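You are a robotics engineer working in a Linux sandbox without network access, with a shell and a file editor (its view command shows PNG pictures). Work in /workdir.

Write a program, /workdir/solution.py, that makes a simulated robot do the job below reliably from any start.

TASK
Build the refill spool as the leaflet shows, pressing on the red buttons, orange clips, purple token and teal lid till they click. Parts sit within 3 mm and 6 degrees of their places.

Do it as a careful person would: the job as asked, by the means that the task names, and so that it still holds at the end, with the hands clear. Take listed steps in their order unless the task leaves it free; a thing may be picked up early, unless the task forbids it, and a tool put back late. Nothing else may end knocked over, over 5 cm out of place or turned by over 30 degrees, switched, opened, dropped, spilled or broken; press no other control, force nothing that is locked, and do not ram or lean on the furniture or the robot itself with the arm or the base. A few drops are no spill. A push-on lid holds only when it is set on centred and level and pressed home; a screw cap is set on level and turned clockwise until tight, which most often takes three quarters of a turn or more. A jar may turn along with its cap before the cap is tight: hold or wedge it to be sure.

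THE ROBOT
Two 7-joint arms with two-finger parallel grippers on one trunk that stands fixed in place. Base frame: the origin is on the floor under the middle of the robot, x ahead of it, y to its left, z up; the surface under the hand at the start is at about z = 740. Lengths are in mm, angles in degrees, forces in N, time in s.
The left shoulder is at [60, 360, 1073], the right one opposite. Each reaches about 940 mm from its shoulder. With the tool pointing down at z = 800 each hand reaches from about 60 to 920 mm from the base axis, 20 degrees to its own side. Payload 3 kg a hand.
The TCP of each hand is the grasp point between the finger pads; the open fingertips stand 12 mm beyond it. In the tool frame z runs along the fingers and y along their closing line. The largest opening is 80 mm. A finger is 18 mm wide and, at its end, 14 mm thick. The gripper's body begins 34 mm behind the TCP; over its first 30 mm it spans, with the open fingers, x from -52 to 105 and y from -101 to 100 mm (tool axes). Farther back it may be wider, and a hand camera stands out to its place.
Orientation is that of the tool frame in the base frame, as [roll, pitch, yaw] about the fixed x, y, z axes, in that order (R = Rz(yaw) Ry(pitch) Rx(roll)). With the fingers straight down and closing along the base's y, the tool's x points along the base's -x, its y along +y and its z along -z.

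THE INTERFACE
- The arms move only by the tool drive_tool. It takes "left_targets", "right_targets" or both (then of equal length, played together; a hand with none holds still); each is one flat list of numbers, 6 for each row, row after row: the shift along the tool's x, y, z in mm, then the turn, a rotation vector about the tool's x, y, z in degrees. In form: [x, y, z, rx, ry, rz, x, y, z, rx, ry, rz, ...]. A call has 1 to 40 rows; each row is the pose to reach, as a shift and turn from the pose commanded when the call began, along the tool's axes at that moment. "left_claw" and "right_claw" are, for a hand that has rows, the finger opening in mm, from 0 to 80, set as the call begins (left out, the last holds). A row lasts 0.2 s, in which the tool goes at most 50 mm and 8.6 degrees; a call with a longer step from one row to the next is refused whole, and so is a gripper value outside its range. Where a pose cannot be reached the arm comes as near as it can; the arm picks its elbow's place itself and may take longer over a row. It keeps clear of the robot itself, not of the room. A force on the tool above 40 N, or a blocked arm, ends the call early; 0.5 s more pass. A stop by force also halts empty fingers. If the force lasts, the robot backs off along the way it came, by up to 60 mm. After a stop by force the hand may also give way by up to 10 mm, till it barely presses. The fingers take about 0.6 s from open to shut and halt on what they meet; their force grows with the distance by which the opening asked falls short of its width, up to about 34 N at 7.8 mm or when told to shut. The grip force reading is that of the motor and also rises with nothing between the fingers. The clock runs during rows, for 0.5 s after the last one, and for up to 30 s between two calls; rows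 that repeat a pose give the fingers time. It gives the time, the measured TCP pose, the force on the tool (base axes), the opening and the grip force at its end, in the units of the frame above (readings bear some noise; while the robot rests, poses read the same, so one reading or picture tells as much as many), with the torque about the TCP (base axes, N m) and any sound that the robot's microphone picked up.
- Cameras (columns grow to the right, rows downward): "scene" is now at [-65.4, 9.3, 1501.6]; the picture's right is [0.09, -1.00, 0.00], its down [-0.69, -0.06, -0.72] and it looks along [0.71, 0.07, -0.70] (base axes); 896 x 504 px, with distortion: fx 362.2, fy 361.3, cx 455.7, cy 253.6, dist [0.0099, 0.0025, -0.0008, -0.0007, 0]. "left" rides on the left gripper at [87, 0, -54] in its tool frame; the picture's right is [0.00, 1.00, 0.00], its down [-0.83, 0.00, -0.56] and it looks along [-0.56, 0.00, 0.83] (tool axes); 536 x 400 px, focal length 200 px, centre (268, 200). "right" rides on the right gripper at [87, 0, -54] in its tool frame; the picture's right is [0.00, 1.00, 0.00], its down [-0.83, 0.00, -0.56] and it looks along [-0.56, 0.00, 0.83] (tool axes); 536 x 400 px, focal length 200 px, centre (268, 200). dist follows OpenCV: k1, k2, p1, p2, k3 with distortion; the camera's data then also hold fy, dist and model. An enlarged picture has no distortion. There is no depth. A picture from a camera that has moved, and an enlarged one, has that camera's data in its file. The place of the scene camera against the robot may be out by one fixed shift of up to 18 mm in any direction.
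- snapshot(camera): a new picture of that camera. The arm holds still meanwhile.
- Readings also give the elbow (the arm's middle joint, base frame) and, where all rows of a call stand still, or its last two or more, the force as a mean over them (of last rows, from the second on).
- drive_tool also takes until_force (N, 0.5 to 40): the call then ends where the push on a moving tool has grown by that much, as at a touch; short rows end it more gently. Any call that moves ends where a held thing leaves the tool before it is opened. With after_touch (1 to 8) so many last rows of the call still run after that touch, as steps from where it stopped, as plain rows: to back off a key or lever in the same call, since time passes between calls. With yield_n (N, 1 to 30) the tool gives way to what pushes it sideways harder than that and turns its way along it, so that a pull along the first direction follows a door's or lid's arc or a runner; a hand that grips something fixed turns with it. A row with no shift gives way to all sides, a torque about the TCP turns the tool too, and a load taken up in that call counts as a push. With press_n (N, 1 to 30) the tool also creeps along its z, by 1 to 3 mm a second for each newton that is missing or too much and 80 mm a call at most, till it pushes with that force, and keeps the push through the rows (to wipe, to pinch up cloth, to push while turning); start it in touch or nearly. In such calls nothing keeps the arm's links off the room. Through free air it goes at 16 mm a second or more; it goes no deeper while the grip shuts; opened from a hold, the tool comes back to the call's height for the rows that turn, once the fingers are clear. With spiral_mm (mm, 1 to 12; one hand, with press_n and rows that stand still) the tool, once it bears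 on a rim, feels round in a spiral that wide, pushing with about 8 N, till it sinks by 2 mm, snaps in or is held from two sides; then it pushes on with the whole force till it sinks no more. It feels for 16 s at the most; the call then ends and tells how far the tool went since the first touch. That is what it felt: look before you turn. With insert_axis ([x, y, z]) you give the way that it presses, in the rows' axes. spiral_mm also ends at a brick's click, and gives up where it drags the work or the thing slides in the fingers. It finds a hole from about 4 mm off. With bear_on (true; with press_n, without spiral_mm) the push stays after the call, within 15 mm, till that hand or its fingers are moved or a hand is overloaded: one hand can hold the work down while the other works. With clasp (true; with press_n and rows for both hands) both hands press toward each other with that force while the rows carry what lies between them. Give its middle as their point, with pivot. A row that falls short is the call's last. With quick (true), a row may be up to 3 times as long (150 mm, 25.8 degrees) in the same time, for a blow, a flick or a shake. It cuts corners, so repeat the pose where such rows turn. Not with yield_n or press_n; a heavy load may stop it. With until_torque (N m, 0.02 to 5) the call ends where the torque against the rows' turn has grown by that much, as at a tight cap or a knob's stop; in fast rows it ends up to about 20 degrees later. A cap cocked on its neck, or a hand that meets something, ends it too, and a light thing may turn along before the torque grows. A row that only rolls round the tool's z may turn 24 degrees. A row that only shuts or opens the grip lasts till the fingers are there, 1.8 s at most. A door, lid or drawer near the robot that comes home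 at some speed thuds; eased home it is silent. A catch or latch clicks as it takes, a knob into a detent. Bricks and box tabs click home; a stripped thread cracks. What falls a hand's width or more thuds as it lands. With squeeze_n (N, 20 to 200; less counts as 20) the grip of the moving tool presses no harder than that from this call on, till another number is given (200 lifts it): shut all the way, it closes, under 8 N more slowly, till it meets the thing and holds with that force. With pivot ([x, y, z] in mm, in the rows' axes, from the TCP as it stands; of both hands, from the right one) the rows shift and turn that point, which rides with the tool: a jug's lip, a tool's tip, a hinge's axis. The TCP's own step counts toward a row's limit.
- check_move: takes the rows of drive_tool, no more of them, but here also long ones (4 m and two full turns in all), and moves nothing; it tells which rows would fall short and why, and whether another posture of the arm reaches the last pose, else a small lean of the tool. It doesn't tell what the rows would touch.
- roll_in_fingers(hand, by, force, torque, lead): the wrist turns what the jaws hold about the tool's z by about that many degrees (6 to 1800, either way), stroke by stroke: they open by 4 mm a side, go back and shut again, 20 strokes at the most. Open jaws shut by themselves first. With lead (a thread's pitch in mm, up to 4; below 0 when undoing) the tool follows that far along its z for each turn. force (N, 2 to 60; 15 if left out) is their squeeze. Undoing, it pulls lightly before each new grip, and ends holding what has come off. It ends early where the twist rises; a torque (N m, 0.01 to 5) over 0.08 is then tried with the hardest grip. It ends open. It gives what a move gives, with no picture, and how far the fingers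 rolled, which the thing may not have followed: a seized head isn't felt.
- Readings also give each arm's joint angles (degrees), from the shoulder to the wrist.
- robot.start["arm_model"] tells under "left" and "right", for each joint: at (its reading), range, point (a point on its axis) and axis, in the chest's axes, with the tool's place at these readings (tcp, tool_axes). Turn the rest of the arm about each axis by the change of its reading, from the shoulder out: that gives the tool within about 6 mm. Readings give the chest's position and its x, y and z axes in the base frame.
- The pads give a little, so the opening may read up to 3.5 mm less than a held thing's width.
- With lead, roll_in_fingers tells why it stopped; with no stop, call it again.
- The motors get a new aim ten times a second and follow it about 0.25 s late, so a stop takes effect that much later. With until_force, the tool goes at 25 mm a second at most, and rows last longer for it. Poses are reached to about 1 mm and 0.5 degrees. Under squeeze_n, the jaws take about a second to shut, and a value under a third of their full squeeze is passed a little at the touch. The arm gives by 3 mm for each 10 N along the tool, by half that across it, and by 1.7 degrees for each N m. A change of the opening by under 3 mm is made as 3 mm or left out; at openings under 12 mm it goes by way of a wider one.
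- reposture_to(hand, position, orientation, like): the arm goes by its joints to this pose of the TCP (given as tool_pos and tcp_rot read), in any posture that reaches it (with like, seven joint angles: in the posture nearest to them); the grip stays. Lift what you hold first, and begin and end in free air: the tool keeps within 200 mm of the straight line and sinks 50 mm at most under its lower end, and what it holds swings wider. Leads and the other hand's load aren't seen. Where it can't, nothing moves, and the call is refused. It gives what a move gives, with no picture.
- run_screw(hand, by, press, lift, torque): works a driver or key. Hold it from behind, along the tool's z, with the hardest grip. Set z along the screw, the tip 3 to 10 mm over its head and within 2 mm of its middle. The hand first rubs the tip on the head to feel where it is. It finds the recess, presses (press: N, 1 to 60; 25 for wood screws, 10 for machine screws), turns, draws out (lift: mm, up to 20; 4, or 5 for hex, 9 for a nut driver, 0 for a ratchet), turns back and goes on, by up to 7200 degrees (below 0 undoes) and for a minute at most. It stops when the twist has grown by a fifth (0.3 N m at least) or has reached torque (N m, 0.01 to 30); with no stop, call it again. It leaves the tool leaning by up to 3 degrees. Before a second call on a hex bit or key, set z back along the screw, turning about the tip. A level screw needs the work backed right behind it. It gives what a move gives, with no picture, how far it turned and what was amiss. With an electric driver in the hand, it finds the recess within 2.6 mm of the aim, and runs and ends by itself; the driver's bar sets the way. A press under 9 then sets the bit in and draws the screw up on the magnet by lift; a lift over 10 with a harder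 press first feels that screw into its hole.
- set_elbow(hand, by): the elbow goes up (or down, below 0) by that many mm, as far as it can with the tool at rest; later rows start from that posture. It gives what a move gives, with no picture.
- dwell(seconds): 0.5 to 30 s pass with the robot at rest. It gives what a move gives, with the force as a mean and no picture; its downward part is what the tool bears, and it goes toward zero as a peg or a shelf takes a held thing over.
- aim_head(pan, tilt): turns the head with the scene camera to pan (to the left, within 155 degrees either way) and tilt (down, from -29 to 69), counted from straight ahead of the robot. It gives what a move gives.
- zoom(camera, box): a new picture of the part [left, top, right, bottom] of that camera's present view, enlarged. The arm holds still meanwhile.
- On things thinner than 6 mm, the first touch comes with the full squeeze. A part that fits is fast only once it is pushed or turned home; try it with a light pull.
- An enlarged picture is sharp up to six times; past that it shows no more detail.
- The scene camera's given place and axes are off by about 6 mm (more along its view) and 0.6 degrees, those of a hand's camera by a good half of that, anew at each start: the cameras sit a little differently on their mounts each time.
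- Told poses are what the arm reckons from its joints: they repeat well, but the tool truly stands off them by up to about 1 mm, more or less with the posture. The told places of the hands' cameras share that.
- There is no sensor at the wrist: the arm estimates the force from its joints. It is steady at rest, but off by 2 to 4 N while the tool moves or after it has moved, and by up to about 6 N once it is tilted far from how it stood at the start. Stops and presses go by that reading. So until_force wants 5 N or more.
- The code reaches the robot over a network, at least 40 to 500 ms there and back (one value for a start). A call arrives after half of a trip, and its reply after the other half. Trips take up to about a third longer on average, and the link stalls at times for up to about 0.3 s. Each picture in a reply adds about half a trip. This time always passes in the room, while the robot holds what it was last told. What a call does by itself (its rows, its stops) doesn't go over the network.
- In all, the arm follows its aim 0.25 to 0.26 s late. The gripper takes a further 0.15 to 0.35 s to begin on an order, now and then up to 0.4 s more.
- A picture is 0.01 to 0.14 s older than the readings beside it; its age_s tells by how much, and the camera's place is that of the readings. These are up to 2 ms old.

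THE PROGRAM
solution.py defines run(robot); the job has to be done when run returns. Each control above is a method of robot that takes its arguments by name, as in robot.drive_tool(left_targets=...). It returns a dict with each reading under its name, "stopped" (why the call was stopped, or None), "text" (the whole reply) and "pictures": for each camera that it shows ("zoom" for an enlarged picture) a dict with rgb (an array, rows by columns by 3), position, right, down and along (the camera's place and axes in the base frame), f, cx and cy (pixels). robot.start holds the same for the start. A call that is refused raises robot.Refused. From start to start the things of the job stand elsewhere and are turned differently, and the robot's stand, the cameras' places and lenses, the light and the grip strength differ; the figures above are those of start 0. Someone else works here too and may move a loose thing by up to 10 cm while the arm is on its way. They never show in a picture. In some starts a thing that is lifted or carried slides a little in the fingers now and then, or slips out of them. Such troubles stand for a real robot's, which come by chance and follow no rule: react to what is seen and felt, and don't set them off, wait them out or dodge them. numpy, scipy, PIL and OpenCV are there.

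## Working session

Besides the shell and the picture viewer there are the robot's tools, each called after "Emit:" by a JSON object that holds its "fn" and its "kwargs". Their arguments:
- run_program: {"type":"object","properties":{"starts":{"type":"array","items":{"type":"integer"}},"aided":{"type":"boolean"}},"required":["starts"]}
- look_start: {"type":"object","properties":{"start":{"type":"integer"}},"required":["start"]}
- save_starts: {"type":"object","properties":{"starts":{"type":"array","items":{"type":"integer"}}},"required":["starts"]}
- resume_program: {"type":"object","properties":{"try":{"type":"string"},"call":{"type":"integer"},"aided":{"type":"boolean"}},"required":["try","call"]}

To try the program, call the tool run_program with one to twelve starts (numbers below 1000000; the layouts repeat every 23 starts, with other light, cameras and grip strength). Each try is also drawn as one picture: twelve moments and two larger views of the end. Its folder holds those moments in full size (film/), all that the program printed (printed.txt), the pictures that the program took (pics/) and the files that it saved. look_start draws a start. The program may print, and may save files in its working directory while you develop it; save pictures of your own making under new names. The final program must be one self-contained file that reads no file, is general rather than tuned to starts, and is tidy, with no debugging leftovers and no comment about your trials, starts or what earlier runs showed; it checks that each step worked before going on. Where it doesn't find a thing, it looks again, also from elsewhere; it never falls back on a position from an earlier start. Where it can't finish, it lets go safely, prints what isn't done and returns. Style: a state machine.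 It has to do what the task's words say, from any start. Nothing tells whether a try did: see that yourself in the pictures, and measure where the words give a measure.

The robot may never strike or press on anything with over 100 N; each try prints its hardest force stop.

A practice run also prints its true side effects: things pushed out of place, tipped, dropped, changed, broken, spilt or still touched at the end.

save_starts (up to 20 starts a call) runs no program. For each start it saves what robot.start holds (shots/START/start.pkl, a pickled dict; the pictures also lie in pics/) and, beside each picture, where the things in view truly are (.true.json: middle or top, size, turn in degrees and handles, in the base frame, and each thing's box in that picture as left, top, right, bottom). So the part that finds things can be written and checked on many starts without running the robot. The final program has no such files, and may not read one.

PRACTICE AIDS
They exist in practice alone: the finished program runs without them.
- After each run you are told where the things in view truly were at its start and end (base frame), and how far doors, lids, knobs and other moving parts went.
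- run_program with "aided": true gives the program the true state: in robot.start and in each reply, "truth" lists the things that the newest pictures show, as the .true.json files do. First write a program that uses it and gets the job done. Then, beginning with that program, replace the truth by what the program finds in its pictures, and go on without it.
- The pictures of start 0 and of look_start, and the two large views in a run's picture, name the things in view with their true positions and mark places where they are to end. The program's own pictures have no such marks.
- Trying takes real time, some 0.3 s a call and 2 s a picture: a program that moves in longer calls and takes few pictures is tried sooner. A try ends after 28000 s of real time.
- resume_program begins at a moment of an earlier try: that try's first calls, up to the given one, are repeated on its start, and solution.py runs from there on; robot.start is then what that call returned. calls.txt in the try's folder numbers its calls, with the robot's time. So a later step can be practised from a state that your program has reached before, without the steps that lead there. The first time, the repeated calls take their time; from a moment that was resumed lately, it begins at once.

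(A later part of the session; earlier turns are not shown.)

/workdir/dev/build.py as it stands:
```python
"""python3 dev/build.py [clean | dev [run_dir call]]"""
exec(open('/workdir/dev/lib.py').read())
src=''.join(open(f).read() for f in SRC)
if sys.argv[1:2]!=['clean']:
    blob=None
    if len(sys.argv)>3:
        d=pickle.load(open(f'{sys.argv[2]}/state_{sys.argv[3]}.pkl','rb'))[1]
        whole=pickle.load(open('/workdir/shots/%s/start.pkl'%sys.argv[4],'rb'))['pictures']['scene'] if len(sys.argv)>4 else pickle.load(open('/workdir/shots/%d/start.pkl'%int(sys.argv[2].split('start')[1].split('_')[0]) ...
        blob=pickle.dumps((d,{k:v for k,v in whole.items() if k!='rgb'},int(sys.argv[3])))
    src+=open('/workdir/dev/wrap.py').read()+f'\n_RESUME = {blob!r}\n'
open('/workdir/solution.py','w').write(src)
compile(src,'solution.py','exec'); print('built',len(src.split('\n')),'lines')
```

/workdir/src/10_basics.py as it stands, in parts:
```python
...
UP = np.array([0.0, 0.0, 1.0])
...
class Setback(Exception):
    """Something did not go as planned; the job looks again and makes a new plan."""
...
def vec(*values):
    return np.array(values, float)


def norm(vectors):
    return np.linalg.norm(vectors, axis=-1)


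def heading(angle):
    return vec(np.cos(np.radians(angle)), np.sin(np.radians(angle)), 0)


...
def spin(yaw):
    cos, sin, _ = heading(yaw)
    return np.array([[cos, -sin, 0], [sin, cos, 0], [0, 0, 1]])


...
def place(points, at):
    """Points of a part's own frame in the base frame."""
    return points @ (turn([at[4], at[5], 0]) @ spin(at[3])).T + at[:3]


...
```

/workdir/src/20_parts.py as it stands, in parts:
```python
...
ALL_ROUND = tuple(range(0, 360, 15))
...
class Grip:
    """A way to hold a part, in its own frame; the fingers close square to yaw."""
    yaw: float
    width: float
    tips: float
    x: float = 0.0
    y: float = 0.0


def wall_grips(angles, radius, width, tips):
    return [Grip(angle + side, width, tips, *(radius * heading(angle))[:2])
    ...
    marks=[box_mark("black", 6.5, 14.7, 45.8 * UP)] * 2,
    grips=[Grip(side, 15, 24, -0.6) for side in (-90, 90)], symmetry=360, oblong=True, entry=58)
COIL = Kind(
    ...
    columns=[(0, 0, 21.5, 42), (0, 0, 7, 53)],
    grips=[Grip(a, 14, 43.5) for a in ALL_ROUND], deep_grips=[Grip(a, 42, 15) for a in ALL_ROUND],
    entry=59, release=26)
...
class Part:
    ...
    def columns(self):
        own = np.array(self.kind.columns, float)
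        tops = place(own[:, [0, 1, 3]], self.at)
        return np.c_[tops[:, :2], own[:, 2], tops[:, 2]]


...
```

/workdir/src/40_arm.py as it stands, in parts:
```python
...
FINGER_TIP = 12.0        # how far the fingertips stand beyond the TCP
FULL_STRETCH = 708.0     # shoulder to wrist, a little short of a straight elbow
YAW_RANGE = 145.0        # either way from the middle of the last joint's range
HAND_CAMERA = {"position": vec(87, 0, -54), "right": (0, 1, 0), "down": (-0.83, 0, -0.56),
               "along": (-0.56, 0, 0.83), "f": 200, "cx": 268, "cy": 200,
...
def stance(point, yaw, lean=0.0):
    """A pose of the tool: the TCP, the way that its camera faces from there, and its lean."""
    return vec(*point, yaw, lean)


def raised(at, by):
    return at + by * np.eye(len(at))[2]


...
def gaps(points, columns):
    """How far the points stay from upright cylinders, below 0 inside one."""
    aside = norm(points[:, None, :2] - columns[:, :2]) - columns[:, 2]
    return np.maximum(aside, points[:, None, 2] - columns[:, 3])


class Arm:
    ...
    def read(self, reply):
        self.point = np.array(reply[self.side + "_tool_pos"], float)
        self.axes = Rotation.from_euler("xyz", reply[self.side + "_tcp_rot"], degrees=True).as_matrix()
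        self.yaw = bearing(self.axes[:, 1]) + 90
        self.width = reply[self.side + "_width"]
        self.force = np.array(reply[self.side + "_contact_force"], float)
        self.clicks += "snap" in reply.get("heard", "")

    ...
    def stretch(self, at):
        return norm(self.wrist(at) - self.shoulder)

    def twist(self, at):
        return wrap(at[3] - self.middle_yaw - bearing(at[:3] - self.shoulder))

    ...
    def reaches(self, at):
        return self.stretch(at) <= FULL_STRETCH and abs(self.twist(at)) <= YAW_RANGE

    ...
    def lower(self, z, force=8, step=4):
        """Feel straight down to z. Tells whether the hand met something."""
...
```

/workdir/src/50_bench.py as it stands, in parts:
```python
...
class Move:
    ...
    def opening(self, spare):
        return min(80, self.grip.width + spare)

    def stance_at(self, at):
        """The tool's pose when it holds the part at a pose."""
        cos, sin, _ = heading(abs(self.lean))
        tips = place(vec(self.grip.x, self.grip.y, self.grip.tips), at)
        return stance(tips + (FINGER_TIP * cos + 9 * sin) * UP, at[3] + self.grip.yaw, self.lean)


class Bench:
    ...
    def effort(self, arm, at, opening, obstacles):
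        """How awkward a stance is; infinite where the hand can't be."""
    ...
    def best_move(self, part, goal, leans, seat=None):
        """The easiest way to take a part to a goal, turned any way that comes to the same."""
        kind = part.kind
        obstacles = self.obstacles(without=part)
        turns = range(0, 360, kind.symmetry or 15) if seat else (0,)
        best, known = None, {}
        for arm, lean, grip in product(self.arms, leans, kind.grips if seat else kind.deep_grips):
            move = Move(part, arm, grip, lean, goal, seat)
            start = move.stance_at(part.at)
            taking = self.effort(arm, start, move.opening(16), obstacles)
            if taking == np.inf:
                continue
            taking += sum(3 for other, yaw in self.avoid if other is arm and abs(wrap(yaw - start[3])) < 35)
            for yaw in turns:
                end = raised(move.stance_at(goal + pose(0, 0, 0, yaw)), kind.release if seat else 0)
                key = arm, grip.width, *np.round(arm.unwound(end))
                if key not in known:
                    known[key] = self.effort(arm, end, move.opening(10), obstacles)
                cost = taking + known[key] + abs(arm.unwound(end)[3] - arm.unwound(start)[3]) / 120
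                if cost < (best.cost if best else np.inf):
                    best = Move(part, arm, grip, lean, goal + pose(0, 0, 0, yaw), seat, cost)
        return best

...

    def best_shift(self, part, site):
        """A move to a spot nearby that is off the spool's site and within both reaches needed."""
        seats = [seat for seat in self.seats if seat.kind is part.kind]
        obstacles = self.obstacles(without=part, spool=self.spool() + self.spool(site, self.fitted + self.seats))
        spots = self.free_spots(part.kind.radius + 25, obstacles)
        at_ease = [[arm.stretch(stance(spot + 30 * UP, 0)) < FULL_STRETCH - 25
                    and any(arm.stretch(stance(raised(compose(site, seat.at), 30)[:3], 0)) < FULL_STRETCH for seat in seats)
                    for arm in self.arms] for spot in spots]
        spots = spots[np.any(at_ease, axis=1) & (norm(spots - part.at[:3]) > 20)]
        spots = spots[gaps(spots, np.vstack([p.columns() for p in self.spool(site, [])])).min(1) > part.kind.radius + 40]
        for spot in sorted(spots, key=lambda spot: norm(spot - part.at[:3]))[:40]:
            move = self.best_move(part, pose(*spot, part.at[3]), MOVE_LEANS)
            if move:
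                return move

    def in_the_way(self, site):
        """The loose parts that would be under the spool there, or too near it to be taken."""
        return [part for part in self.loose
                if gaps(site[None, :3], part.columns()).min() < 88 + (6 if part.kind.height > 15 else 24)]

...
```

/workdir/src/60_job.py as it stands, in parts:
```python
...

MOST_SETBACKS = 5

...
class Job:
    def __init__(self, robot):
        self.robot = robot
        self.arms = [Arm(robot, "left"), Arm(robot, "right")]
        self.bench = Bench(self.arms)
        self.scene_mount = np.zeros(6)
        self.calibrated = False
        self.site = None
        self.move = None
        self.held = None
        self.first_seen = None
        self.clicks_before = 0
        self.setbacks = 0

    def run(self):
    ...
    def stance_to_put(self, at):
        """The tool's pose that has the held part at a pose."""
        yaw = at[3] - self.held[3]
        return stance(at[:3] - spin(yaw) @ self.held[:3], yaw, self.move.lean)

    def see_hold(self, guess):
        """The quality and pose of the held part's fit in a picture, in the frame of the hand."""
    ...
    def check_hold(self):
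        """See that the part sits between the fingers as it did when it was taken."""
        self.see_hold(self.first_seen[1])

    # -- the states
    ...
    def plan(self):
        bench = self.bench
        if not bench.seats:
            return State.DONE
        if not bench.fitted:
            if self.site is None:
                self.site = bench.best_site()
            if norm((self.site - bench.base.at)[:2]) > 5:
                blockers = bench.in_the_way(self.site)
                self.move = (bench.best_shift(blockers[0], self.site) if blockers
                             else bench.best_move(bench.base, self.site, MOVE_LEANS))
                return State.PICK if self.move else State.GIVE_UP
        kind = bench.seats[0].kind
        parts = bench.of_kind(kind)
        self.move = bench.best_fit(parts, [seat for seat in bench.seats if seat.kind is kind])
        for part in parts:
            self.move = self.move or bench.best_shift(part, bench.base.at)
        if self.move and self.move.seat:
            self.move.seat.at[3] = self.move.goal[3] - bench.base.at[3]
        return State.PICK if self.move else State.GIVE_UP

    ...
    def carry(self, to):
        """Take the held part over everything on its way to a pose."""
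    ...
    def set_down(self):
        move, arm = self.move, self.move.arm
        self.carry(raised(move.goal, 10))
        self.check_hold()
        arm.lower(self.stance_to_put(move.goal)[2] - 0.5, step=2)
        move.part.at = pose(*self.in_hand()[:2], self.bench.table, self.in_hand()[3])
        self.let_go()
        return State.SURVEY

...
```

View /workdir/pics/s11.png

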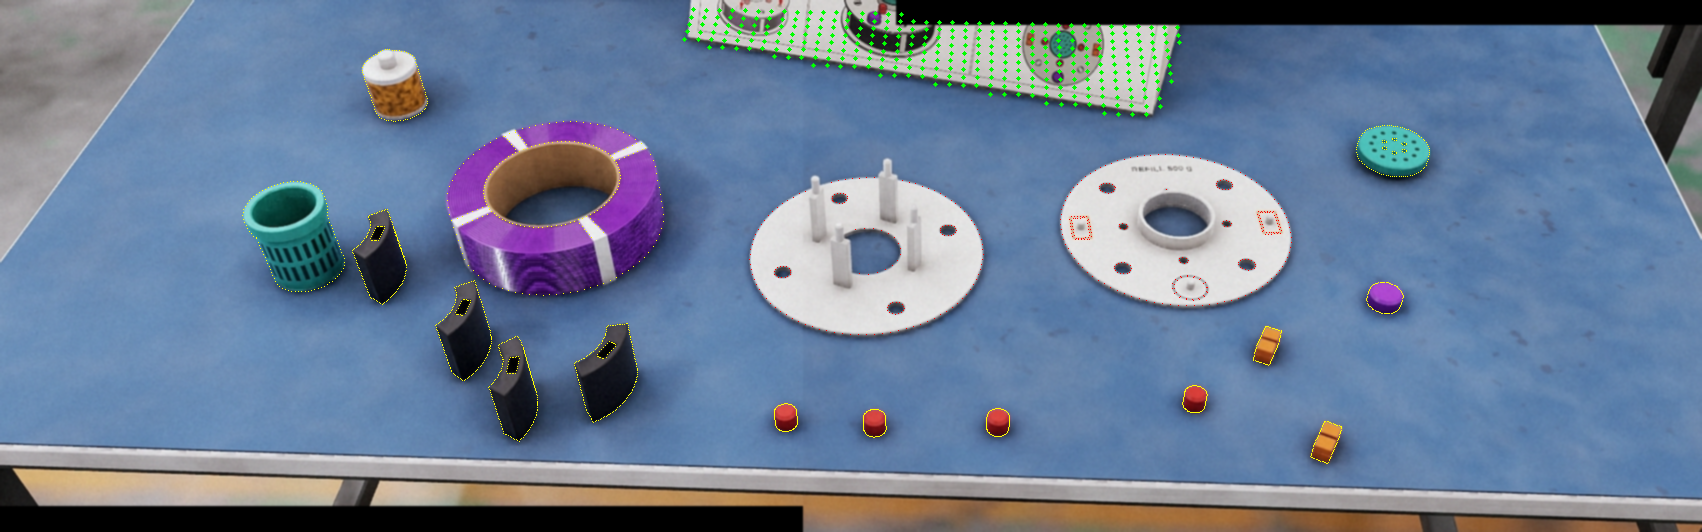

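```bash
cd /workdir && python3 - <<'E'
import re
def sub(f,a,b,n=1):
    s=open(f).read(); assert s.count(a)>=1,(f,a); open(f,'w').write(s.replace(a,b) if n==0 else s.replace(a,b,n))
P='src/20_parts.py'
sub(P,"""    y: float = 0.0

""","""    y: float = 0.0
    cost: float = 0.0

""")
sub(P,"grips=[Grip(side, 15, 24, -0.6) for side in (-90, 90)], symmetry=360, oblong=True, entry=58)",
 "grips=[Grip(side, 15, tips, -0.6, cost=cost)\n           for side in (-90, 90) for tips, cost in ((24, 0), (33, 2))],\n    symmetry=360, oblong=True, entry=58)")
sub(P,"deep_grips=[Grip(a, 42, 15) for a in ALL_ROUND]","deep_grips=[Grip(a, 42, 22) for a in ALL_ROUND]")
A='src/40_arm.py'
sub(A,"FULL_STRETCH = 708.0     # shoulder to wrist, a little short of a straight elbow\n",
"FULL_STRETCH = 708.0     # shoulder to wrist, a little short of a straight elbow\nUTMOST_STRETCH = 717.0   # the same, for fetching a part that lies far out\n")
sub(A,"""        return self.stretch(at) <= FULL_STRETCH and abs(self.twist(at)) <= YAW_RANGE""",
"""        limit = UTMOST_STRETCH if at[4] > 35 else FULL_STRETCH
        return self.stretch(at) <= limit and abs(self.twist(at)) <= YAW_RANGE""")
B='src/50_bench.py'
sub(B,"""        cos, sin, _ = heading(abs(self.lean))
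        tips = place(vec(self.grip.x, self.grip.y, self.grip.tips), at)
        return stance(tips + (FINGER_TIP * cos + 9 * sin) * UP, at[3] + self.grip.yaw, self.lean)""",
"""        cos, sin, _ = heading(self.lean)
        yaw = at[3] + self.grip.yaw
        tips = place(vec(self.grip.x, self.grip.y, self.grip.tips), at)
        return stance(tips + spin(yaw) @ (-7 * sin, 0, FINGER_TIP * cos + 9 * abs(sin)), yaw, self.lean)""")
sub(B,"            taking = self.effort(arm, start, move.opening(16), obstacles)\n","            taking = grip.cost + self.effort(arm, start, move.opening(16), obstacles)\n")
sub(B,"""    def best_shift(self, part, site):
        \"\"\"A move to a spot nearby that is off the spool's site and within both reaches needed.\"\"\"
""","""    def best_shift(self, part, site, away_from=None):
        \"\"\"A move to a spot nearby that is off the spool's site and within both reaches needed.\"\"\"
""")
sub(B,"""        for spot in sorted(spots, key""","""        if away_from:
            spots = spots[gaps(spots, away_from.columns()).min(1) > part.kind.radius + 75]
        for spot in sorted(spots, key""")
sub(B,"""    def in_the_way(self, site):""","""    def best_clearing(self, part):
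        \"\"\"A move that takes the tallest close neighbour away from a part that can't be got at.\"\"\"
        close = [other for other in self.loose if other is not part
                 and gaps(part.at[None, :3], other.columns()).min() < part.kind.radius + 50]
        for other in sorted(close, key=lambda other: -other.kind.height):
            move = self.best_shift(other, self.base.at, away_from=part)
            if move:
                return move

    def in_the_way(self, site):""")
J='src/60_job.py'
sub(J,"""            self.move = self.move or bench.best_shift(part, bench.base.at)
""","""            self.move = self.move or bench.best_shift(part, bench.base.at) or bench.best_clearing(part)
""")
sub(J,"""        self.see_hold(self.first_seen[1])
""","""        quality, now = self.see_hold(self.first_seen[1])
        slid = now - self.first_seen[1]
        if quality < 0.6 * self.first_seen[0] or norm(slid[:3]) > 1.2 or abs(slid[5]) > 2:
            raise Setback(f"the {self.move.part.kind.name} has slid in the fingers")
""")
sub(J,"""        self.carry(raised(move.goal, 10))
        self.check_hold()
        arm.lower(self.stance_to_put(move.goal)[2] - 0.5, step=2)""","""        self.carry(raised(move.goal, 15))
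        arm.lower(self.stance_to_put(move.goal)[2] - 0.5, step=2)""")
sub(J,"MOST_SETBACKS = 5","MOST_SETBACKS = 12")
sub(J,"        self.clicks_before = 0\n","        self.clicks_before = 0\n        self.proud = 0\n")
E
python3 dev/t_plan.py 0 1 2 3 4 5 6 7 8 9 10 11 2>&1 | cut -c1-330; python3 dev/build.py dev
```

```text
START 0 [ 8.3 -4.7 -4.7 -0.3 -0.1  0.2] q0.82 n 16 maxerr [6.4 0.9] 1.4 6.6 others 396 [1140.]
    butt:r->[590. -15.   0.]/0(2s) butt:r->[605. 150.   0.]/0 flan:l->[710.  60. -66.]/0 stav:l/3 stav:l/3 stav:l/4 stav:l/5 coil:l/4 flan:r/3 butt:l/4 butt:l/4 butt:r/5 butt:l/6 slee:l/2 cart:l/0 lid:r30->[ 815.  -300.   -14.4]/25 lid:r/3 toke:r/3 clip:r/4 clip:r/5 State.DONE
START 1 [  5.8   4.3 -12.7  -0.1  -0.6   0.1] q0.81 n 16 maxerr [1.6 0.7] 1.1 5.3 others 379 [1140.]
    butt:r->[605. -15.   0.]/0(2s) flan:l->[695.  90. -61.]/0 stav:l/3 stav:l/4 stav:l/4 stav:l/5 coil:l/3 flan:r/4 butt:r/3 butt:l/3 butt:l/4 butt:l/5 slee:l/2 cart:l20->[815. 465.   0.]/20 cart:l/1 lid:r30->[ 815. -300.  -32.]/26 lid:r/4 toke:r/3 clip:l/4 clip:r/4 State.DONE
START 2 [ 0.5  3.2 -7.4 -0.2  0.1 -0. ] q0.88 n 16 maxerr [1.3 1. ] 1.2 6.8 others 456 [1140.]
    butt:l->[590.  75.   0.]/0 flan:l->[725.  45. -63.]/0 stav:l/2 stav:l/4 stav:l/4 stav:l/4 coil:l/3 flan:r/5 butt:r/3 butt:r/4 butt:l/5 butt:l/8 slee:l/2 cart:l/1 lid:r/4 toke:r/3 clip:r/5 clip:r/5 State.DONE
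START 3 [-1.6  6.9 -9.8 -0.3  0.2  0.4] q0.86 n 16 maxerr [1.1 0.9] 0.9 6.7 others 263 [1140.]
    flan:l->[725.  45. -56.]/0 stav:l/2 stav:l/4 stav:l/4 stav:l/5 coil:l/3 flan:r-6/8 butt:l/3 butt:r/3 butt:l/5 butt:l/5 slee:l/3 cart:l20->[815. 465.   0.]/19 cart:l/1 lid:r30->[ 815. -255.   32.]/27 lid:r/4 toke:r/3 clip:r/8 clip:r/5 State.DONE
START 4 [-4.5 -4.  -0.7 -0.  -0.6  0.1] q0.85 n 16 maxerr [2.6 2.1] 1.2 5.0 others 247 [1140.]
    butt:l->[590. 120.   0.]/0(2s) butt:r->[650. -90.   0.]/0 flan:l->[710.  45. -69.]/0 stav:l/2 stav:l/3 stav:l/4 stav:l/6 coil:l/3 flan:r/3 butt:r/3 butt:l/4 butt:l/4 butt:l/6 slee:l/2 cart:l20->[800. 525.   0.]/17 cart:l/0 lid:r/2 toke:r/3 clip:r/3 clip:r/5 State.DONE
START 5 [-6.5 -0.5  0.   0.4 -0.3 -0.6] q0.88 n 16 maxerr [1.2 0.8] 1.0 4.1 others 268 [1140.]
    butt:l->[605.   0.   0.]/0(2s) flan:l->[710.  90. -99.]/0 stav:l/2 stav:l/3 stav:l/4 stav:l/5 coil:l/3 flan:r/4 butt:l/3 butt:l/4 butt:l/6 butt:r/6 slee:l/2 cart:l10->[800. 525.   0.]/12 cart:l/0 lid:r40->[ 815.  -255.   -27.8]/33 lid:r/5 toke:r/3 clip:r/3 clip:r->[ 605.  -165.   121.8]/0 clip:l/4 State.DONE
START 6 [  6.5  -1.7 -11.9   0.2  -0.7  -0. ] q0.90 n 16 maxerr [1.3 1.6] 1.1 5.2 others 478 [1140.]
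    butt:r->[590.  75.   0.]/0 flan:l->[725.  45. -60.]/0 stav:l/2 stav:l/4 stav:l/5 stav:l/5 coil:l/3 flan:r/4 butt:l/3 butt:r/5 butt:l/5 butt:l/6 slee:l/4 cart:l40->[815. 405.   0.]/34 cart:l/0 lid:r10->[ 815.  -315.     0.1]/11 lid:r/4 toke:r/3 clip:l/4 clip:r/5 State.DONE
START 7 [ 1.6 -7.  -3.8 -0.3  0.1  0.5] q0.88 n 16 maxerr [2.  0.8] 1.2 6.4 others 253 [1140.]
    butt:r->[605. -30.   0.]/0(2s) flan:l->[725.  45. -65.]/1 stav:l/2 stav:l/4 stav:l/4 stav:l/5 coil:l/3 flan:r-6/9 butt:r/3 butt:l/4 butt:l/5 butt:l/6 slee:l/2 cart:l-6/7 lid:r10->[ 815.  -300.   -27.9]/12 lid:r/4 toke:r/3 clip:r/5 clip:r/6 State.DONE
START 8 [ 4.5 -7.1 -3.6  0.2  0.   0.9] q0.90 n 16 maxerr [1.3 1.3] 1.2 6.5 others 357 [1140.]
    butt:l->[590. -15.   0.]/0(2s) butt:l->[605. 150.   0.]/0 flan:l->[710.  60. -65.]/0 stav:l/2 stav:l/3 stav:l/4 stav:l/4 coil:l/3 flan:r/4 butt:r/3 butt:r/4 butt:l/4 butt:l/5 slee:l/2 cart:l10->[815. 465.   0.]/11 cart:l/1 lid:r/4 toke:r/3 clip:r/4 clip:r/5 State.DONE
START 9 [  9.4  -5.2 -19.7   0.    0.4  -0. ] q0.85 n 16 maxerr [2.4 1. ] 1.0 6.8 others 404 [1140.]
    flan:l->[710.  45. -72.]/0 stav:l/3 stav:l/3 stav:l/5 stav:l/5 coil:l/3 flan:r-6/7 butt:l/3 butt:r/4 butt:l/4 butt:l/6 slee:l/2 cart:l30->[815. 390.   0.]/30 cart:l/0 lid:r/2 toke:r/3 clip:r/3 clip:l/3 State.DONE
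START 10 [-2.6 -2.8  3.3  0.2  0.   0.3] q0.84 n 16 maxerr [1.2 1. ] 1.0 4.9 others 448 [1140.]
    butt:r->[590. -15.   0.]/0 butt:r->[620. -60.   0.]/0 flan:l->[710.  60. -62.]/0 stav:l/2 stav:l/4 stav:l/4 stav:l/5 coil:l/3 flan:r/3 butt:l/3 butt:l/4 butt:r/5 butt:l/6 slee:l/2 cart:l/1 lid:r20->[ 815. -345.  -29.]/20 lid:r/4 toke:r/3 clip:r/4 clip:r/5 State.DONE
START 11 [ 19.5  -1.8 -21.6  -0.2   0.1   0.4] q0.86 n 16 maxerr [0.9 0.9] 1.1 5.6 others 325 [1140.]
    flan:l->[710.  30. -82.]/1 stav:l/2 stav:l/3 stav:l/5 stav:l/10 coil:l/3 flan:r/3 butt:l/3 butt:l/3 butt:r/5 butt:l/6 slee:l/2 cart:l40->[815. 465.   0.]/33 cart:l/1 lid:r20->[ 815.  -330.    -9.7]/19 lid:r/2 toke:r/3 clip:r/3 clip:r/5 State.DONE
built 1436 lines
```

Emit:
{"fn": "run_program", "kwargs": {"starts": [0,1,5,6]}}

```text
start 0: the program ran to its end; ended at 876 s after 588 calls; force stops 0; side effects: none; picture: runs/018_start0/film.png
truly, at the start (base frame, mm): post flange middle [796.0, 93.0, 771.0], turned -66.0 degrees; hub stave middle [725.0, 250.0, 763.0], turned -71.0 degrees; hub stave middle [658.0, 315.0, 763.0], turned -89.0 degrees; hub stave middle [637.0, 256.0, 763.0], turned -97.0 degrees; hub stave middle [689.0, 406.0, 763.0], turned -74.0 degrees; refill coil middle [877.0, 329.0, 762.0], turned -92.0 degrees; collar flange middle [768.0, -144.0, 748.0], turned -79.0 degrees; drier sleeve middle [697.0, 506.0, 771.0], turned -104.0 degrees; silica gel cartridge middle [753.0, 347.0, 766.0], turned -80.0 degrees; lock button middle [629.0, 82.0, 746.0], turned -85.0 degrees; lock button middle [582.0, 109.0, 746.0], turned -96.0 degrees; lock button middle [621.0, -56.0, 746.0], turned -130.0 degrees; lock button middle [639.0, 2.0, 746.0],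 turned -60.0 degrees; vented lid middle [910.0, -300.0, 746.0], turned -74.0 degrees; strand clip middle [603.0, -215.0, 746.0], turned -81.0 degrees; strand clip middle [608.0, -255.0, 746.0], turned -99.0 degrees
truly, at the end (base frame, mm): post flange middle [729.0, 50.0, 771.0], turned -68.0 degrees; hub stave middle [744.0, 16.0, 767.0], turned -68.0 degrees; hub stave middle [716.0, 84.0, 767.0], turned 111.0 degrees; hub stave middle [695.0, 36.0, 767.0], turned -158.0 degrees; hub stave middle [764.0, 63.0, 767.0], turned 23.0 degrees; refill coil middle [729.0, 48.0, 766.0], turned -67.0 degrees; collar flange middle [730.0, 49.0, 798.0], turned -67.0 degrees; drier sleeve middle [730.0, 49.0, 785.0], turned -111.0 degrees; silica gel cartridge middle [730.0, 50.0, 784.0], turned -87.0 degrees; lock button middle [766.0, 65.0, 801.0], turned -78.0 degrees; lock button middle [714.0, 87.0, 801.0], turned -119.0 degrees; lock button middle [745.0, 13.0, 801.0], turned -94.0 degrees; lock button middle [692.0, 34.0, 801.0], turned -130.0 degrees; vented lid middle [730.0, 49.0, 819.0], turned -67.0 degrees; strand clip middle [758.0, -18.0, 801.0], turned -68.0 degrees; strand clip middle [701.0, 117.0, 801.0], turned -66.0 degrees
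Setback: the lock button is not between the fingers
Setback: the lock button has slid in the fingers
fitted 16 of 16

start 1: the program ran to its end; ended at 926 s after 616 calls; force stops 1, the hardest at 40 N; side effects: none; picture: runs/018_start1/film.png
truly, at the start (base frame, mm): post flange middle [791.0, 96.0, 771.0], turned -91.0 degrees; hub stave middle [629.0, 231.0, 763.0], turned -67.0 degrees; hub stave middle [636.0, 292.0, 763.0], turned -69.0 degrees; hub stave middle [631.0, 349.0, 763.0], turned -70.0 degrees; hub stave middle [675.0, 477.0, 763.0], turned -73.0 degrees; refill coil middle [790.0, 310.0, 762.0], turned -59.0 degrees; collar flange middle [783.0, -117.0, 748.0], turned -86.0 degrees; drier sleeve middle [801.0, 486.0, 771.0], turned -72.0 degrees; silica gel cartridge middle [894.0, 516.0, 766.0], turned -95.0 degrees; lock button middle [669.0, 48.0, 746.0], turned -83.0 degrees; lock button middle [656.0, -78.0, 746.0], turned -118.0 degrees; lock button middle [609.0, -79.0, 746.0], turned -89.0 degrees; lock button middle [653.0, -40.0, 746.0], turned -56.0 degrees; vented lid middle [922.0, -306.0, 746.0], turned -92.0 degrees; strand clip middle [695.0, -254.0, 746.0], turned -84.0 degrees; strand clip middle [615.0, -163.0, 746.0], turned -76.0 degrees
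truly, at the end (base frame, mm): post flange middle [696.0, 94.0, 771.0], turned -65.0 degrees; hub stave middle [729.0, 109.0, 767.0], turned 26.0 degrees; hub stave middle [680.0, 127.0, 767.0], turned 116.0 degrees; hub stave middle [712.0, 60.0, 767.0], turned -67.0 degrees; hub stave middle [662.0, 78.0, 767.0], turned -156.0 degrees; refill coil middle [696.0, 93.0, 766.0], turned -65.0 degrees; collar flange middle [696.0, 94.0, 798.0], turned -63.0 degrees; drier sleeve middle [696.0, 94.0, 785.0], turned -75.0 degrees; silica gel cartridge middle [697.0, 94.0, 785.0], turned -100.0 degrees; lock button middle [732.0, 111.0, 801.0], turned -91.0 degrees; lock button middle [679.0, 130.0, 801.0], turned -124.0 degrees; lock button middle [660.0, 76.0, 801.0], turned -110.0 degrees; lock button middle [713.0, 58.0, 801.0], turned -48.0 degrees; vented lid middle [696.0, 94.0, 820.0], turned -63.0 degrees; strand clip middle [728.0, 28.0, 801.0], turned -63.0 degrees; strand clip middle [663.0, 159.0, 801.0], turned -63.0 degrees
Setback: the fingers met something over the refill coil
Setback: the lock button has slid in the fingers
Setback: the lock button has slid in the fingers
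Setback: the lock button has slid in the fingers
fitted 16 of 16

start 5: the program ran to its end; ended at 833 s after 575 calls; force stops 0; side effects: none; picture: runs/018_start5/film.png
truly, at the start (base frame, mm): post flange middle [787.0, 117.0, 771.0], turned -99.0 degrees; hub stave middle [617.0, 247.0, 763.0], turned -93.0 degrees; hub stave middle [638.0, 173.0, 763.0], turned -63.0 degrees; hub stave middle [613.0, 332.0, 763.0], turned -71.0 degrees; hub stave middle [647.0, 480.0, 763.0], turned -100.0 degrees; refill coil middle [805.0, 324.0, 762.0], turned -79.0 degrees; collar flange middle [786.0, -151.0, 748.0], turned -93.0 degrees; drier sleeve middle [755.0, 485.0, 771.0], turned -61.0 degrees; silica gel cartridge middle [858.0, 524.0, 766.0], turned -90.0 degrees; lock button middle [650.0, -20.0, 746.0], turned -89.0 degrees; lock button middle [721.0, -33.0, 746.0], turned -66.0 degrees; lock button middle [659.0, 37.0, 746.0], turned -111.0 degrees; lock button middle [588.0, -154.0, 746.0], turned -57.0 degrees; vented lid middle [932.0, -249.0, 746.0], turned -88.0 degrees; strand clip middle [665.0, -144.0, 746.0], turned -81.0 degrees; strand clip middle [629.0, -281.0, 746.0], turned -58.0 degrees
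truly, at the end (base frame, mm): post flange middle [710.0, 92.0, 771.0], turned -100.0 degrees; hub stave middle [673.0, 98.0, 767.0], turned 172.0 degrees; hub stave middle [716.0, 128.0, 767.0], turned 80.0 degrees; hub stave middle [747.0, 86.0, 767.0], turned -10.0 degrees; hub stave middle [704.0, 55.0, 767.0], turned -100.0 degrees; refill coil middle [711.0, 92.0, 766.0], turned -99.0 degrees; collar flange middle [710.0, 92.0, 798.0], turned -99.0 degrees; drier sleeve middle [710.0, 92.0, 785.0], turned -71.0 degrees; silica gel cartridge middle [711.0, 92.0, 784.0], turned -92.0 degrees; lock button middle [717.0, 131.0, 801.0], turned -97.0 degrees; lock button middle [670.0, 98.0, 801.0], turned -15.0 degrees; lock button middle [749.0, 85.0, 801.0], turned -15.0 degrees; lock button middle [703.0, 52.0, 801.0], turned -67.0 degrees; vented lid middle [710.0, 92.0, 819.0], turned -99.0 degrees; strand clip middle [698.0, 20.0, 801.0], turned -100.0 degrees; strand clip middle [722.0, 164.0, 801.0], turned -98.0 degrees
Setback: the right hand was stopped on its way
fitted 16 of 16

start 6: the program ran to its end; ended at 929 s after 598 calls; force stops 0; side effects: none; picture: runs/018_start6/film.png
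truly, at the start (base frame, mm): post flange middle [778.0, 82.0, 771.0], turned -90.0 degrees; hub stave middle [622.0, 237.0, 763.0], turned -83.0 degrees; hub stave middle [640.0, 184.0, 763.0], turned -86.0 degrees; hub stave middle [650.0, 310.0, 763.0], turned -78.0 degrees; hub stave middle [641.0, 456.0, 763.0], turned -112.0 degrees; refill coil middle [795.0, 338.0, 762.0], turned -108.0 degrees; collar flange middle [786.0, -138.0, 748.0], turned -104.0 degrees; drier sleeve middle [830.0, 526.0, 771.0], turned -61.0 degrees; silica gel cartridge middle [949.0, 398.0, 766.0], turned -97.0 degrees; lock button middle [628.0, 116.0, 746.0], turned -94.0 degrees; lock button middle [598.0, 20.0, 746.0], turned -74.0 degrees; lock button middle [656.0, 33.0, 746.0], turned -108.0 degrees; lock button middle [644.0, -111.0, 746.0], turned -102.0 degrees; vented lid middle [868.0, -321.0, 746.0], turned -60.0 degrees; strand clip middle [620.0, -160.0, 746.0], turned -88.0 degrees; strand clip middle [605.0, -215.0, 746.0], turned -94.0 degrees
truly, at the end (base frame, mm): post flange middle [724.0, 46.0, 771.0], turned -60.0 degrees; hub stave middle [743.0, 14.0, 767.0], turned -59.0 degrees; hub stave middle [756.0, 64.0, 767.0], turned 30.0 degrees; hub stave middle [706.0, 77.0, 767.0], turned 119.0 degrees; hub stave middle [692.0, 27.0, 767.0], turned -151.0 degrees; refill coil middle [723.0, 46.0, 766.0], turned -150.0 degrees; collar flange middle [724.0, 46.0, 798.0], turned -60.0 degrees; drier sleeve middle [725.0, 46.0, 785.0], turned -61.0 degrees; silica gel cartridge middle [725.0, 47.0, 784.0], turned -107.0 degrees; lock button middle [744.0, 11.0, 801.0], turned -110.0 degrees; lock button middle [690.0, 26.0, 801.0], turned -73.0 degrees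; lock button middle [759.0, 66.0, 801.0], turned 146.0 degrees; lock button middle [704.0, 80.0, 801.0], turned -87.0 degrees; vented lid middle [725.0, 46.0, 819.0], turned -60.0 degrees; strand clip middle [688.0, 109.0, 801.0], turned -60.0 degrees; strand clip middle [761.0, -17.0, 801.0], turned -61.0 degrees
Setback: the left hand was stopped on its way
Setback: the silica gel cartridge has slid in the fingers
Setback: the left hand was stopped on its way
Setback: the silica gel cartridge has slid in the fingers
Setback: the right hand was stopped on its way
fitted 16 of 16
```

```bash
cd /workdir && cat > dev/sb.sh <<'E'
#!/bin/bash
# usage: sb.sh run_dir [before] [after] : the log round each setback
f=/workdir/runs/$1/log.txt
sed -e 's/; the commanded pose now lies on the row.s line, as far along as the tool got//' -e 's/stopped in row/stop/' -e "s/'until_force'/uf/" -e "s/'left_claw'/claw/" -e "s/'right_claw'/claw/" -e 's/  */ /g' $f | grep -v "zoom\|take_stock\|map_table\|stance_to_put" | grep -B${2:-8} -A${3:-0} "${P:-SETBACK}" | cut -c1-${W:-200}
E
chmod +x dev/sb.sh; dev/sb.sh 018_start0 12 0; echo; dev/sb.sh 018_start1 10 0
```

```text
 orient: hub stave q1.00 [690.83 403.39 739.7 285.92] 
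 orient: hub stave q1.00 [637.32 253.94 739.7 262.32] 
== plan #38 t70 
 best_site: [725. 45. 739.7 -65.8] (1.6s)
 plan: State.PICK lock button [639.31 2.55 739.7 0. ] left grip(105,0,0) lean 0 -> [590. 0. 739.7 0. ] seat=False cost 0.0 (2.1s)
== pick #38 t70 lock button
 #39 t83 l n15 {claw: 31.0} [639. 1.8 870.3] yaw104.9 F [ 0.3 -1.8 -1.1] w 30.7 el1273 
 #40 t84 l n2 [639.3 2.1 829.2] yaw105.0 F [-1.1 -0.6 -0.9] w 30.7 el1253 
 locate: lock button q1.00 [638.72 2.53 739.7 0. ] d [-0.58 -0.02 0. 0. ] 
 #42 t86 l n3 [638.3 2.4 779.9] yaw105.0 F [ 0.3 -0.5 0. ] w 30.7 el1227 
 #43 t88 l n7 {uf: 8} [638.5 2.3 754.6] yaw105.0 F [-0.7 -2. 0.3] w 30.7 el1211 
 #44 t89 l n1 {claw: 0.0} [638.5 2.4 754.3] yaw105.0 F [-0.7 -2. 0.3] w 0.0 el1211 
 SETBACK the lock button is not between the fingers
--
== pick #344 t526 lock button
 #345 t533 l n23 {claw: 31.0} [591.5 62. 870.4] yaw15.1 F [-0.2 -0.4 -0.8] w 31.0 el1320 
 #346 t534 l n2 [591.6 62.5 829.4] yaw15.0 F [-0.6 -0.6 0.5] w 31.0 el1301 
 locate: lock button q1.00 [590.4 61.13 739.7 0. ] d [-0.94 -0.05 0. 0. ] 
 #348 t535 l n3 [590.2 62.1 779.7] yaw15.0 F [0.6 0.3 0.6] w 31.0 el1276 
 #349 t537 l n7 {uf: 8} [589.9 61.2 754.2] yaw15.1 F [ 0.6 -0.6 0.2] w 31.0 el1260 
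 #350 t539 l n1 {claw: 0.0} [590. 61.3 754.2] yaw15.1 F [-0.5 -0.1 -0.2] w 14.2 el1260 
 refine: lock button q0.15 [ -1.17 -0.02 -13.83 -15.1 0. 0.36] d [-1.51 -0.02 0.67 0. 0. 0.36] 
== fit #351 t539 lock button
 #352 t540 l n5 [590. 60.8 861.5] yaw15.1 F [ 0.2 -1.4 -1.4] w 14.2 el1316 
 #353 t542 l n7 [765.5 63.9 860.3] yaw22.1 F [-1.2 -1.6 -0.9] w 14.2 el1190 
 refine: lock button q0.79 [ -0.36 0.11 -15.03 -15.1 0. -0.24] d [ 0.81 0.13 -1.2 0. 0. -0.6 ] 
 SETBACK the lock button has slid in the fingers

 plan: State.PICK refill coil [791.8 309.66 740.4 30.71] left grip(60,-54,31) lean 0 -> [698.52 90.97 744.4 26.75] seat=True cost 3.0 
== pick #160 t265 refill coil
 #161 t269 l n13 [638.2 116.2 909.4] yaw157.1 F [-1.2 0. 0.1] w 25.5 el1322 
 locate: spool q0.97 [698.43 90.46 740.4 -63.23] d [-0.1 -0.5 0. 0.02] 
 #163 t272 l n10 {claw: 46.5} [729.1 308.8 928.6] yaw90.7 F [-0.3 -0.5 0.8] w 46.7 el1299 
 locate: refill coil q0.60 [790.8 309.71 740.4 30.53] d [-1. 0.05 0. -0.19] 
 #165 t273 l n4 [727.8 309.1 811. ] yaw90.4 F [-0.5 1.3 2.3] w 46.7 el1249 
 #166 t276 l n9 {uf: 8} [727.7 308.8 797.9] yaw90.4 F [-0.4 -0.9 0.4] w 46.7 el1241 stop 7 (left hand): FORCE
 #167 t276 l n5 {uf: 8} [727.9 308.7 796.3] yaw90.4 F [-0.3 1.4 1.2] w 46.7 el1241 stops so far: 1, the hardest at 40 N stop 1 (left hand): the force on the tool passed its limit at 40 N (the readings
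 #168 t278 l n5 {uf: 8} [728.1 308.7 796.1] yaw90.4 F [-1.6 2.3 2.3] w 46.5 el1241 stops so far: 1, the hardest at 40 N stop 3 (left hand): FORCE
 SETBACK the fingers met something over the refill coil
--
 locate: lock button q1.00 [605.94 -15.92 740.4 0. ] d [-0.81 -2.19 0. 0. ] 
 #320 t490 l n3 [605.7 -15.9 779.7] yaw30.1 F [-0.3 2.4 1.8] w 31.1 el1219 stops so far: 1, the hardest at 40 N
 #321 t492 l n7 {uf: 8} [606. -16.1 754.5] yaw30.1 F [-2.2 1.1 3.4] w 31.1 el1204 stops so far: 1, the hardest at 40 N
 #322 t493 l n1 {claw: 0.0} [606. -16.1 754.5] yaw30.1 F [-2.1 1.2 2.7] w 13.8 el1204 stops so far: 1, the hardest at 40 N
 refine: lock button q0.00 [ 0.04 0. -14.1 -30.1 0. 0. ] d [0. 0. 0. 0. 0. 0.] 
== fit #323 t493 lock button
 #324 t495 l n5 [605.9 -15.1 861.5] yaw30.1 F [-1.6 -0.5 -2.2] w 13.8 el1263 stops so far: 1, the hardest at 40 N
 #325 t497 l n7 [733.9 108.5 861.3] yaw26.5 F [-1.3 1.2 0.8] w 13.8 el1222 stops so far: 1, the hardest at 40 N
 #326 t498 l n2 [733.9 108.5 861.4] yaw26.5 F [-1.6 1.2 0.9] w 13.8 el1222 stops so far: 1, the hardest at 40 N
 refine: lock button q0.76 [ -1.38 -0.43 -14.6 -30.1 0. 0.52] d [-1.42 -0.43 -0.5 0. 0. 0.52] 
 SETBACK the lock button has slid in the fingers
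--
 #340 t522 l n2 [607.1 -14.1 830. ] yaw30.1 F [-1.2 0.4 0.9] w 30.8 el1244 stops so far: 1, the hardest at 40 N
 locate: lock button q1.00 [606.39 -16.12 740.4 0.2 ] d [-0.61 -2.19 0. 0. ] 
 #342 t523 l n3 [606. -16.3 780.7] yaw30.1 F [-1. 0.2 2.2] w 30.8 el1217 stops so far: 1, the hardest at 40 N
 #343 t525 l n7 {uf: 8} [606.7 -16. 754.5] yaw30.1 F [-0.3 0.8 1.1] w 30.8 el1201 stops so far: 1, the hardest at 40 N
 #344 t526 l n1 {claw: 0.0} [606.8 -16. 754.6] yaw30.1 F [-0.2 0.8 1.1] w 13.8 el1201 stops so far: 1, the hardest at 40 N
 refine: lock button q0.00 [ -0.42 0. -14.2 -29.9 0. 0. ] d [0. 0. 0. 0. 0. 0.] 
== fit #345 t526 lock button
 #346 t528 l n5 [606.4 -16.3 861.2] yaw30.1 F [-1.2 0.8 0.1] w 13.8 el1260 stops so far: 1, the hardest at 40 N
 #347 t530 l n7 [733.6 108.6 861.7] yaw26.4 F [-2.2 -1. 0.8] w 13.8 el1220 stops so far: 1, the hardest at 40 N
 refine: lock button q0.78 [ -1.6 -0.52 -15.08 -29.9 0. -0.16] d [-1.18 -0.52 -0.88 0. 0. -0.16] 
 SETBACK the lock button has slid in the fingers
--
 #361 t554 l n2 [607.8 -15.3 829.1] yaw75.2 F [-1. 1.5 0.3] w 30.6 el1240 stops so far: 1, the hardest at 40 N
 locate: lock button q1.00 [607.88 -17.44 740.4 0. ] d [-0.52 -2.38 0. 0. ] 
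 #363 t555 l n3 [607.4 -17.2 779.8] yaw75.2 F [-0.5 1.2 1.8] w 30.6 el1213 stops so far: 1, the hardest at 40 N
 #364 t557 l n7 {uf: 8} [607.8 -17.3 754.4] yaw75.2 F [-1.9 2. 1.8] w 30.6 el1196 stops so far: 1, the hardest at 40 N
 #365 t558 l n1 {claw: 0.0} [607.8 -17.2 754.2] yaw75.2 F [-1.9 1.7 2. ] w 13.8 el1195 stops so far: 1, the hardest at 40 N
 refine: lock button q0.00 [ -0.21 0. -13.8 -75.2 0. 0. ] d [0. 0. 0. 0. 0. 0.] 
== fit #366 t558 lock button
 #367 t560 l n5 [608.3 -17.1 861.1] yaw75.2 F [-1.4 1.6 -1.4] w 13.8 el1255 stops so far: 1, the hardest at 40 N
 #368 t562 l n8 [734.4 108.4 860.8] yaw26.6 F [-1.7 0.1 -0.2] w 13.8 el1205 stops so far: 1, the hardest at 40 N
 refine: lock button q0.75 [ -1.22 -0.67 -14.31 -75.2 0. 0.04] d [-1.01 -0.67 -0.51 0. 0. 0.04] 
 SETBACK the lock button has slid in the fingers
```

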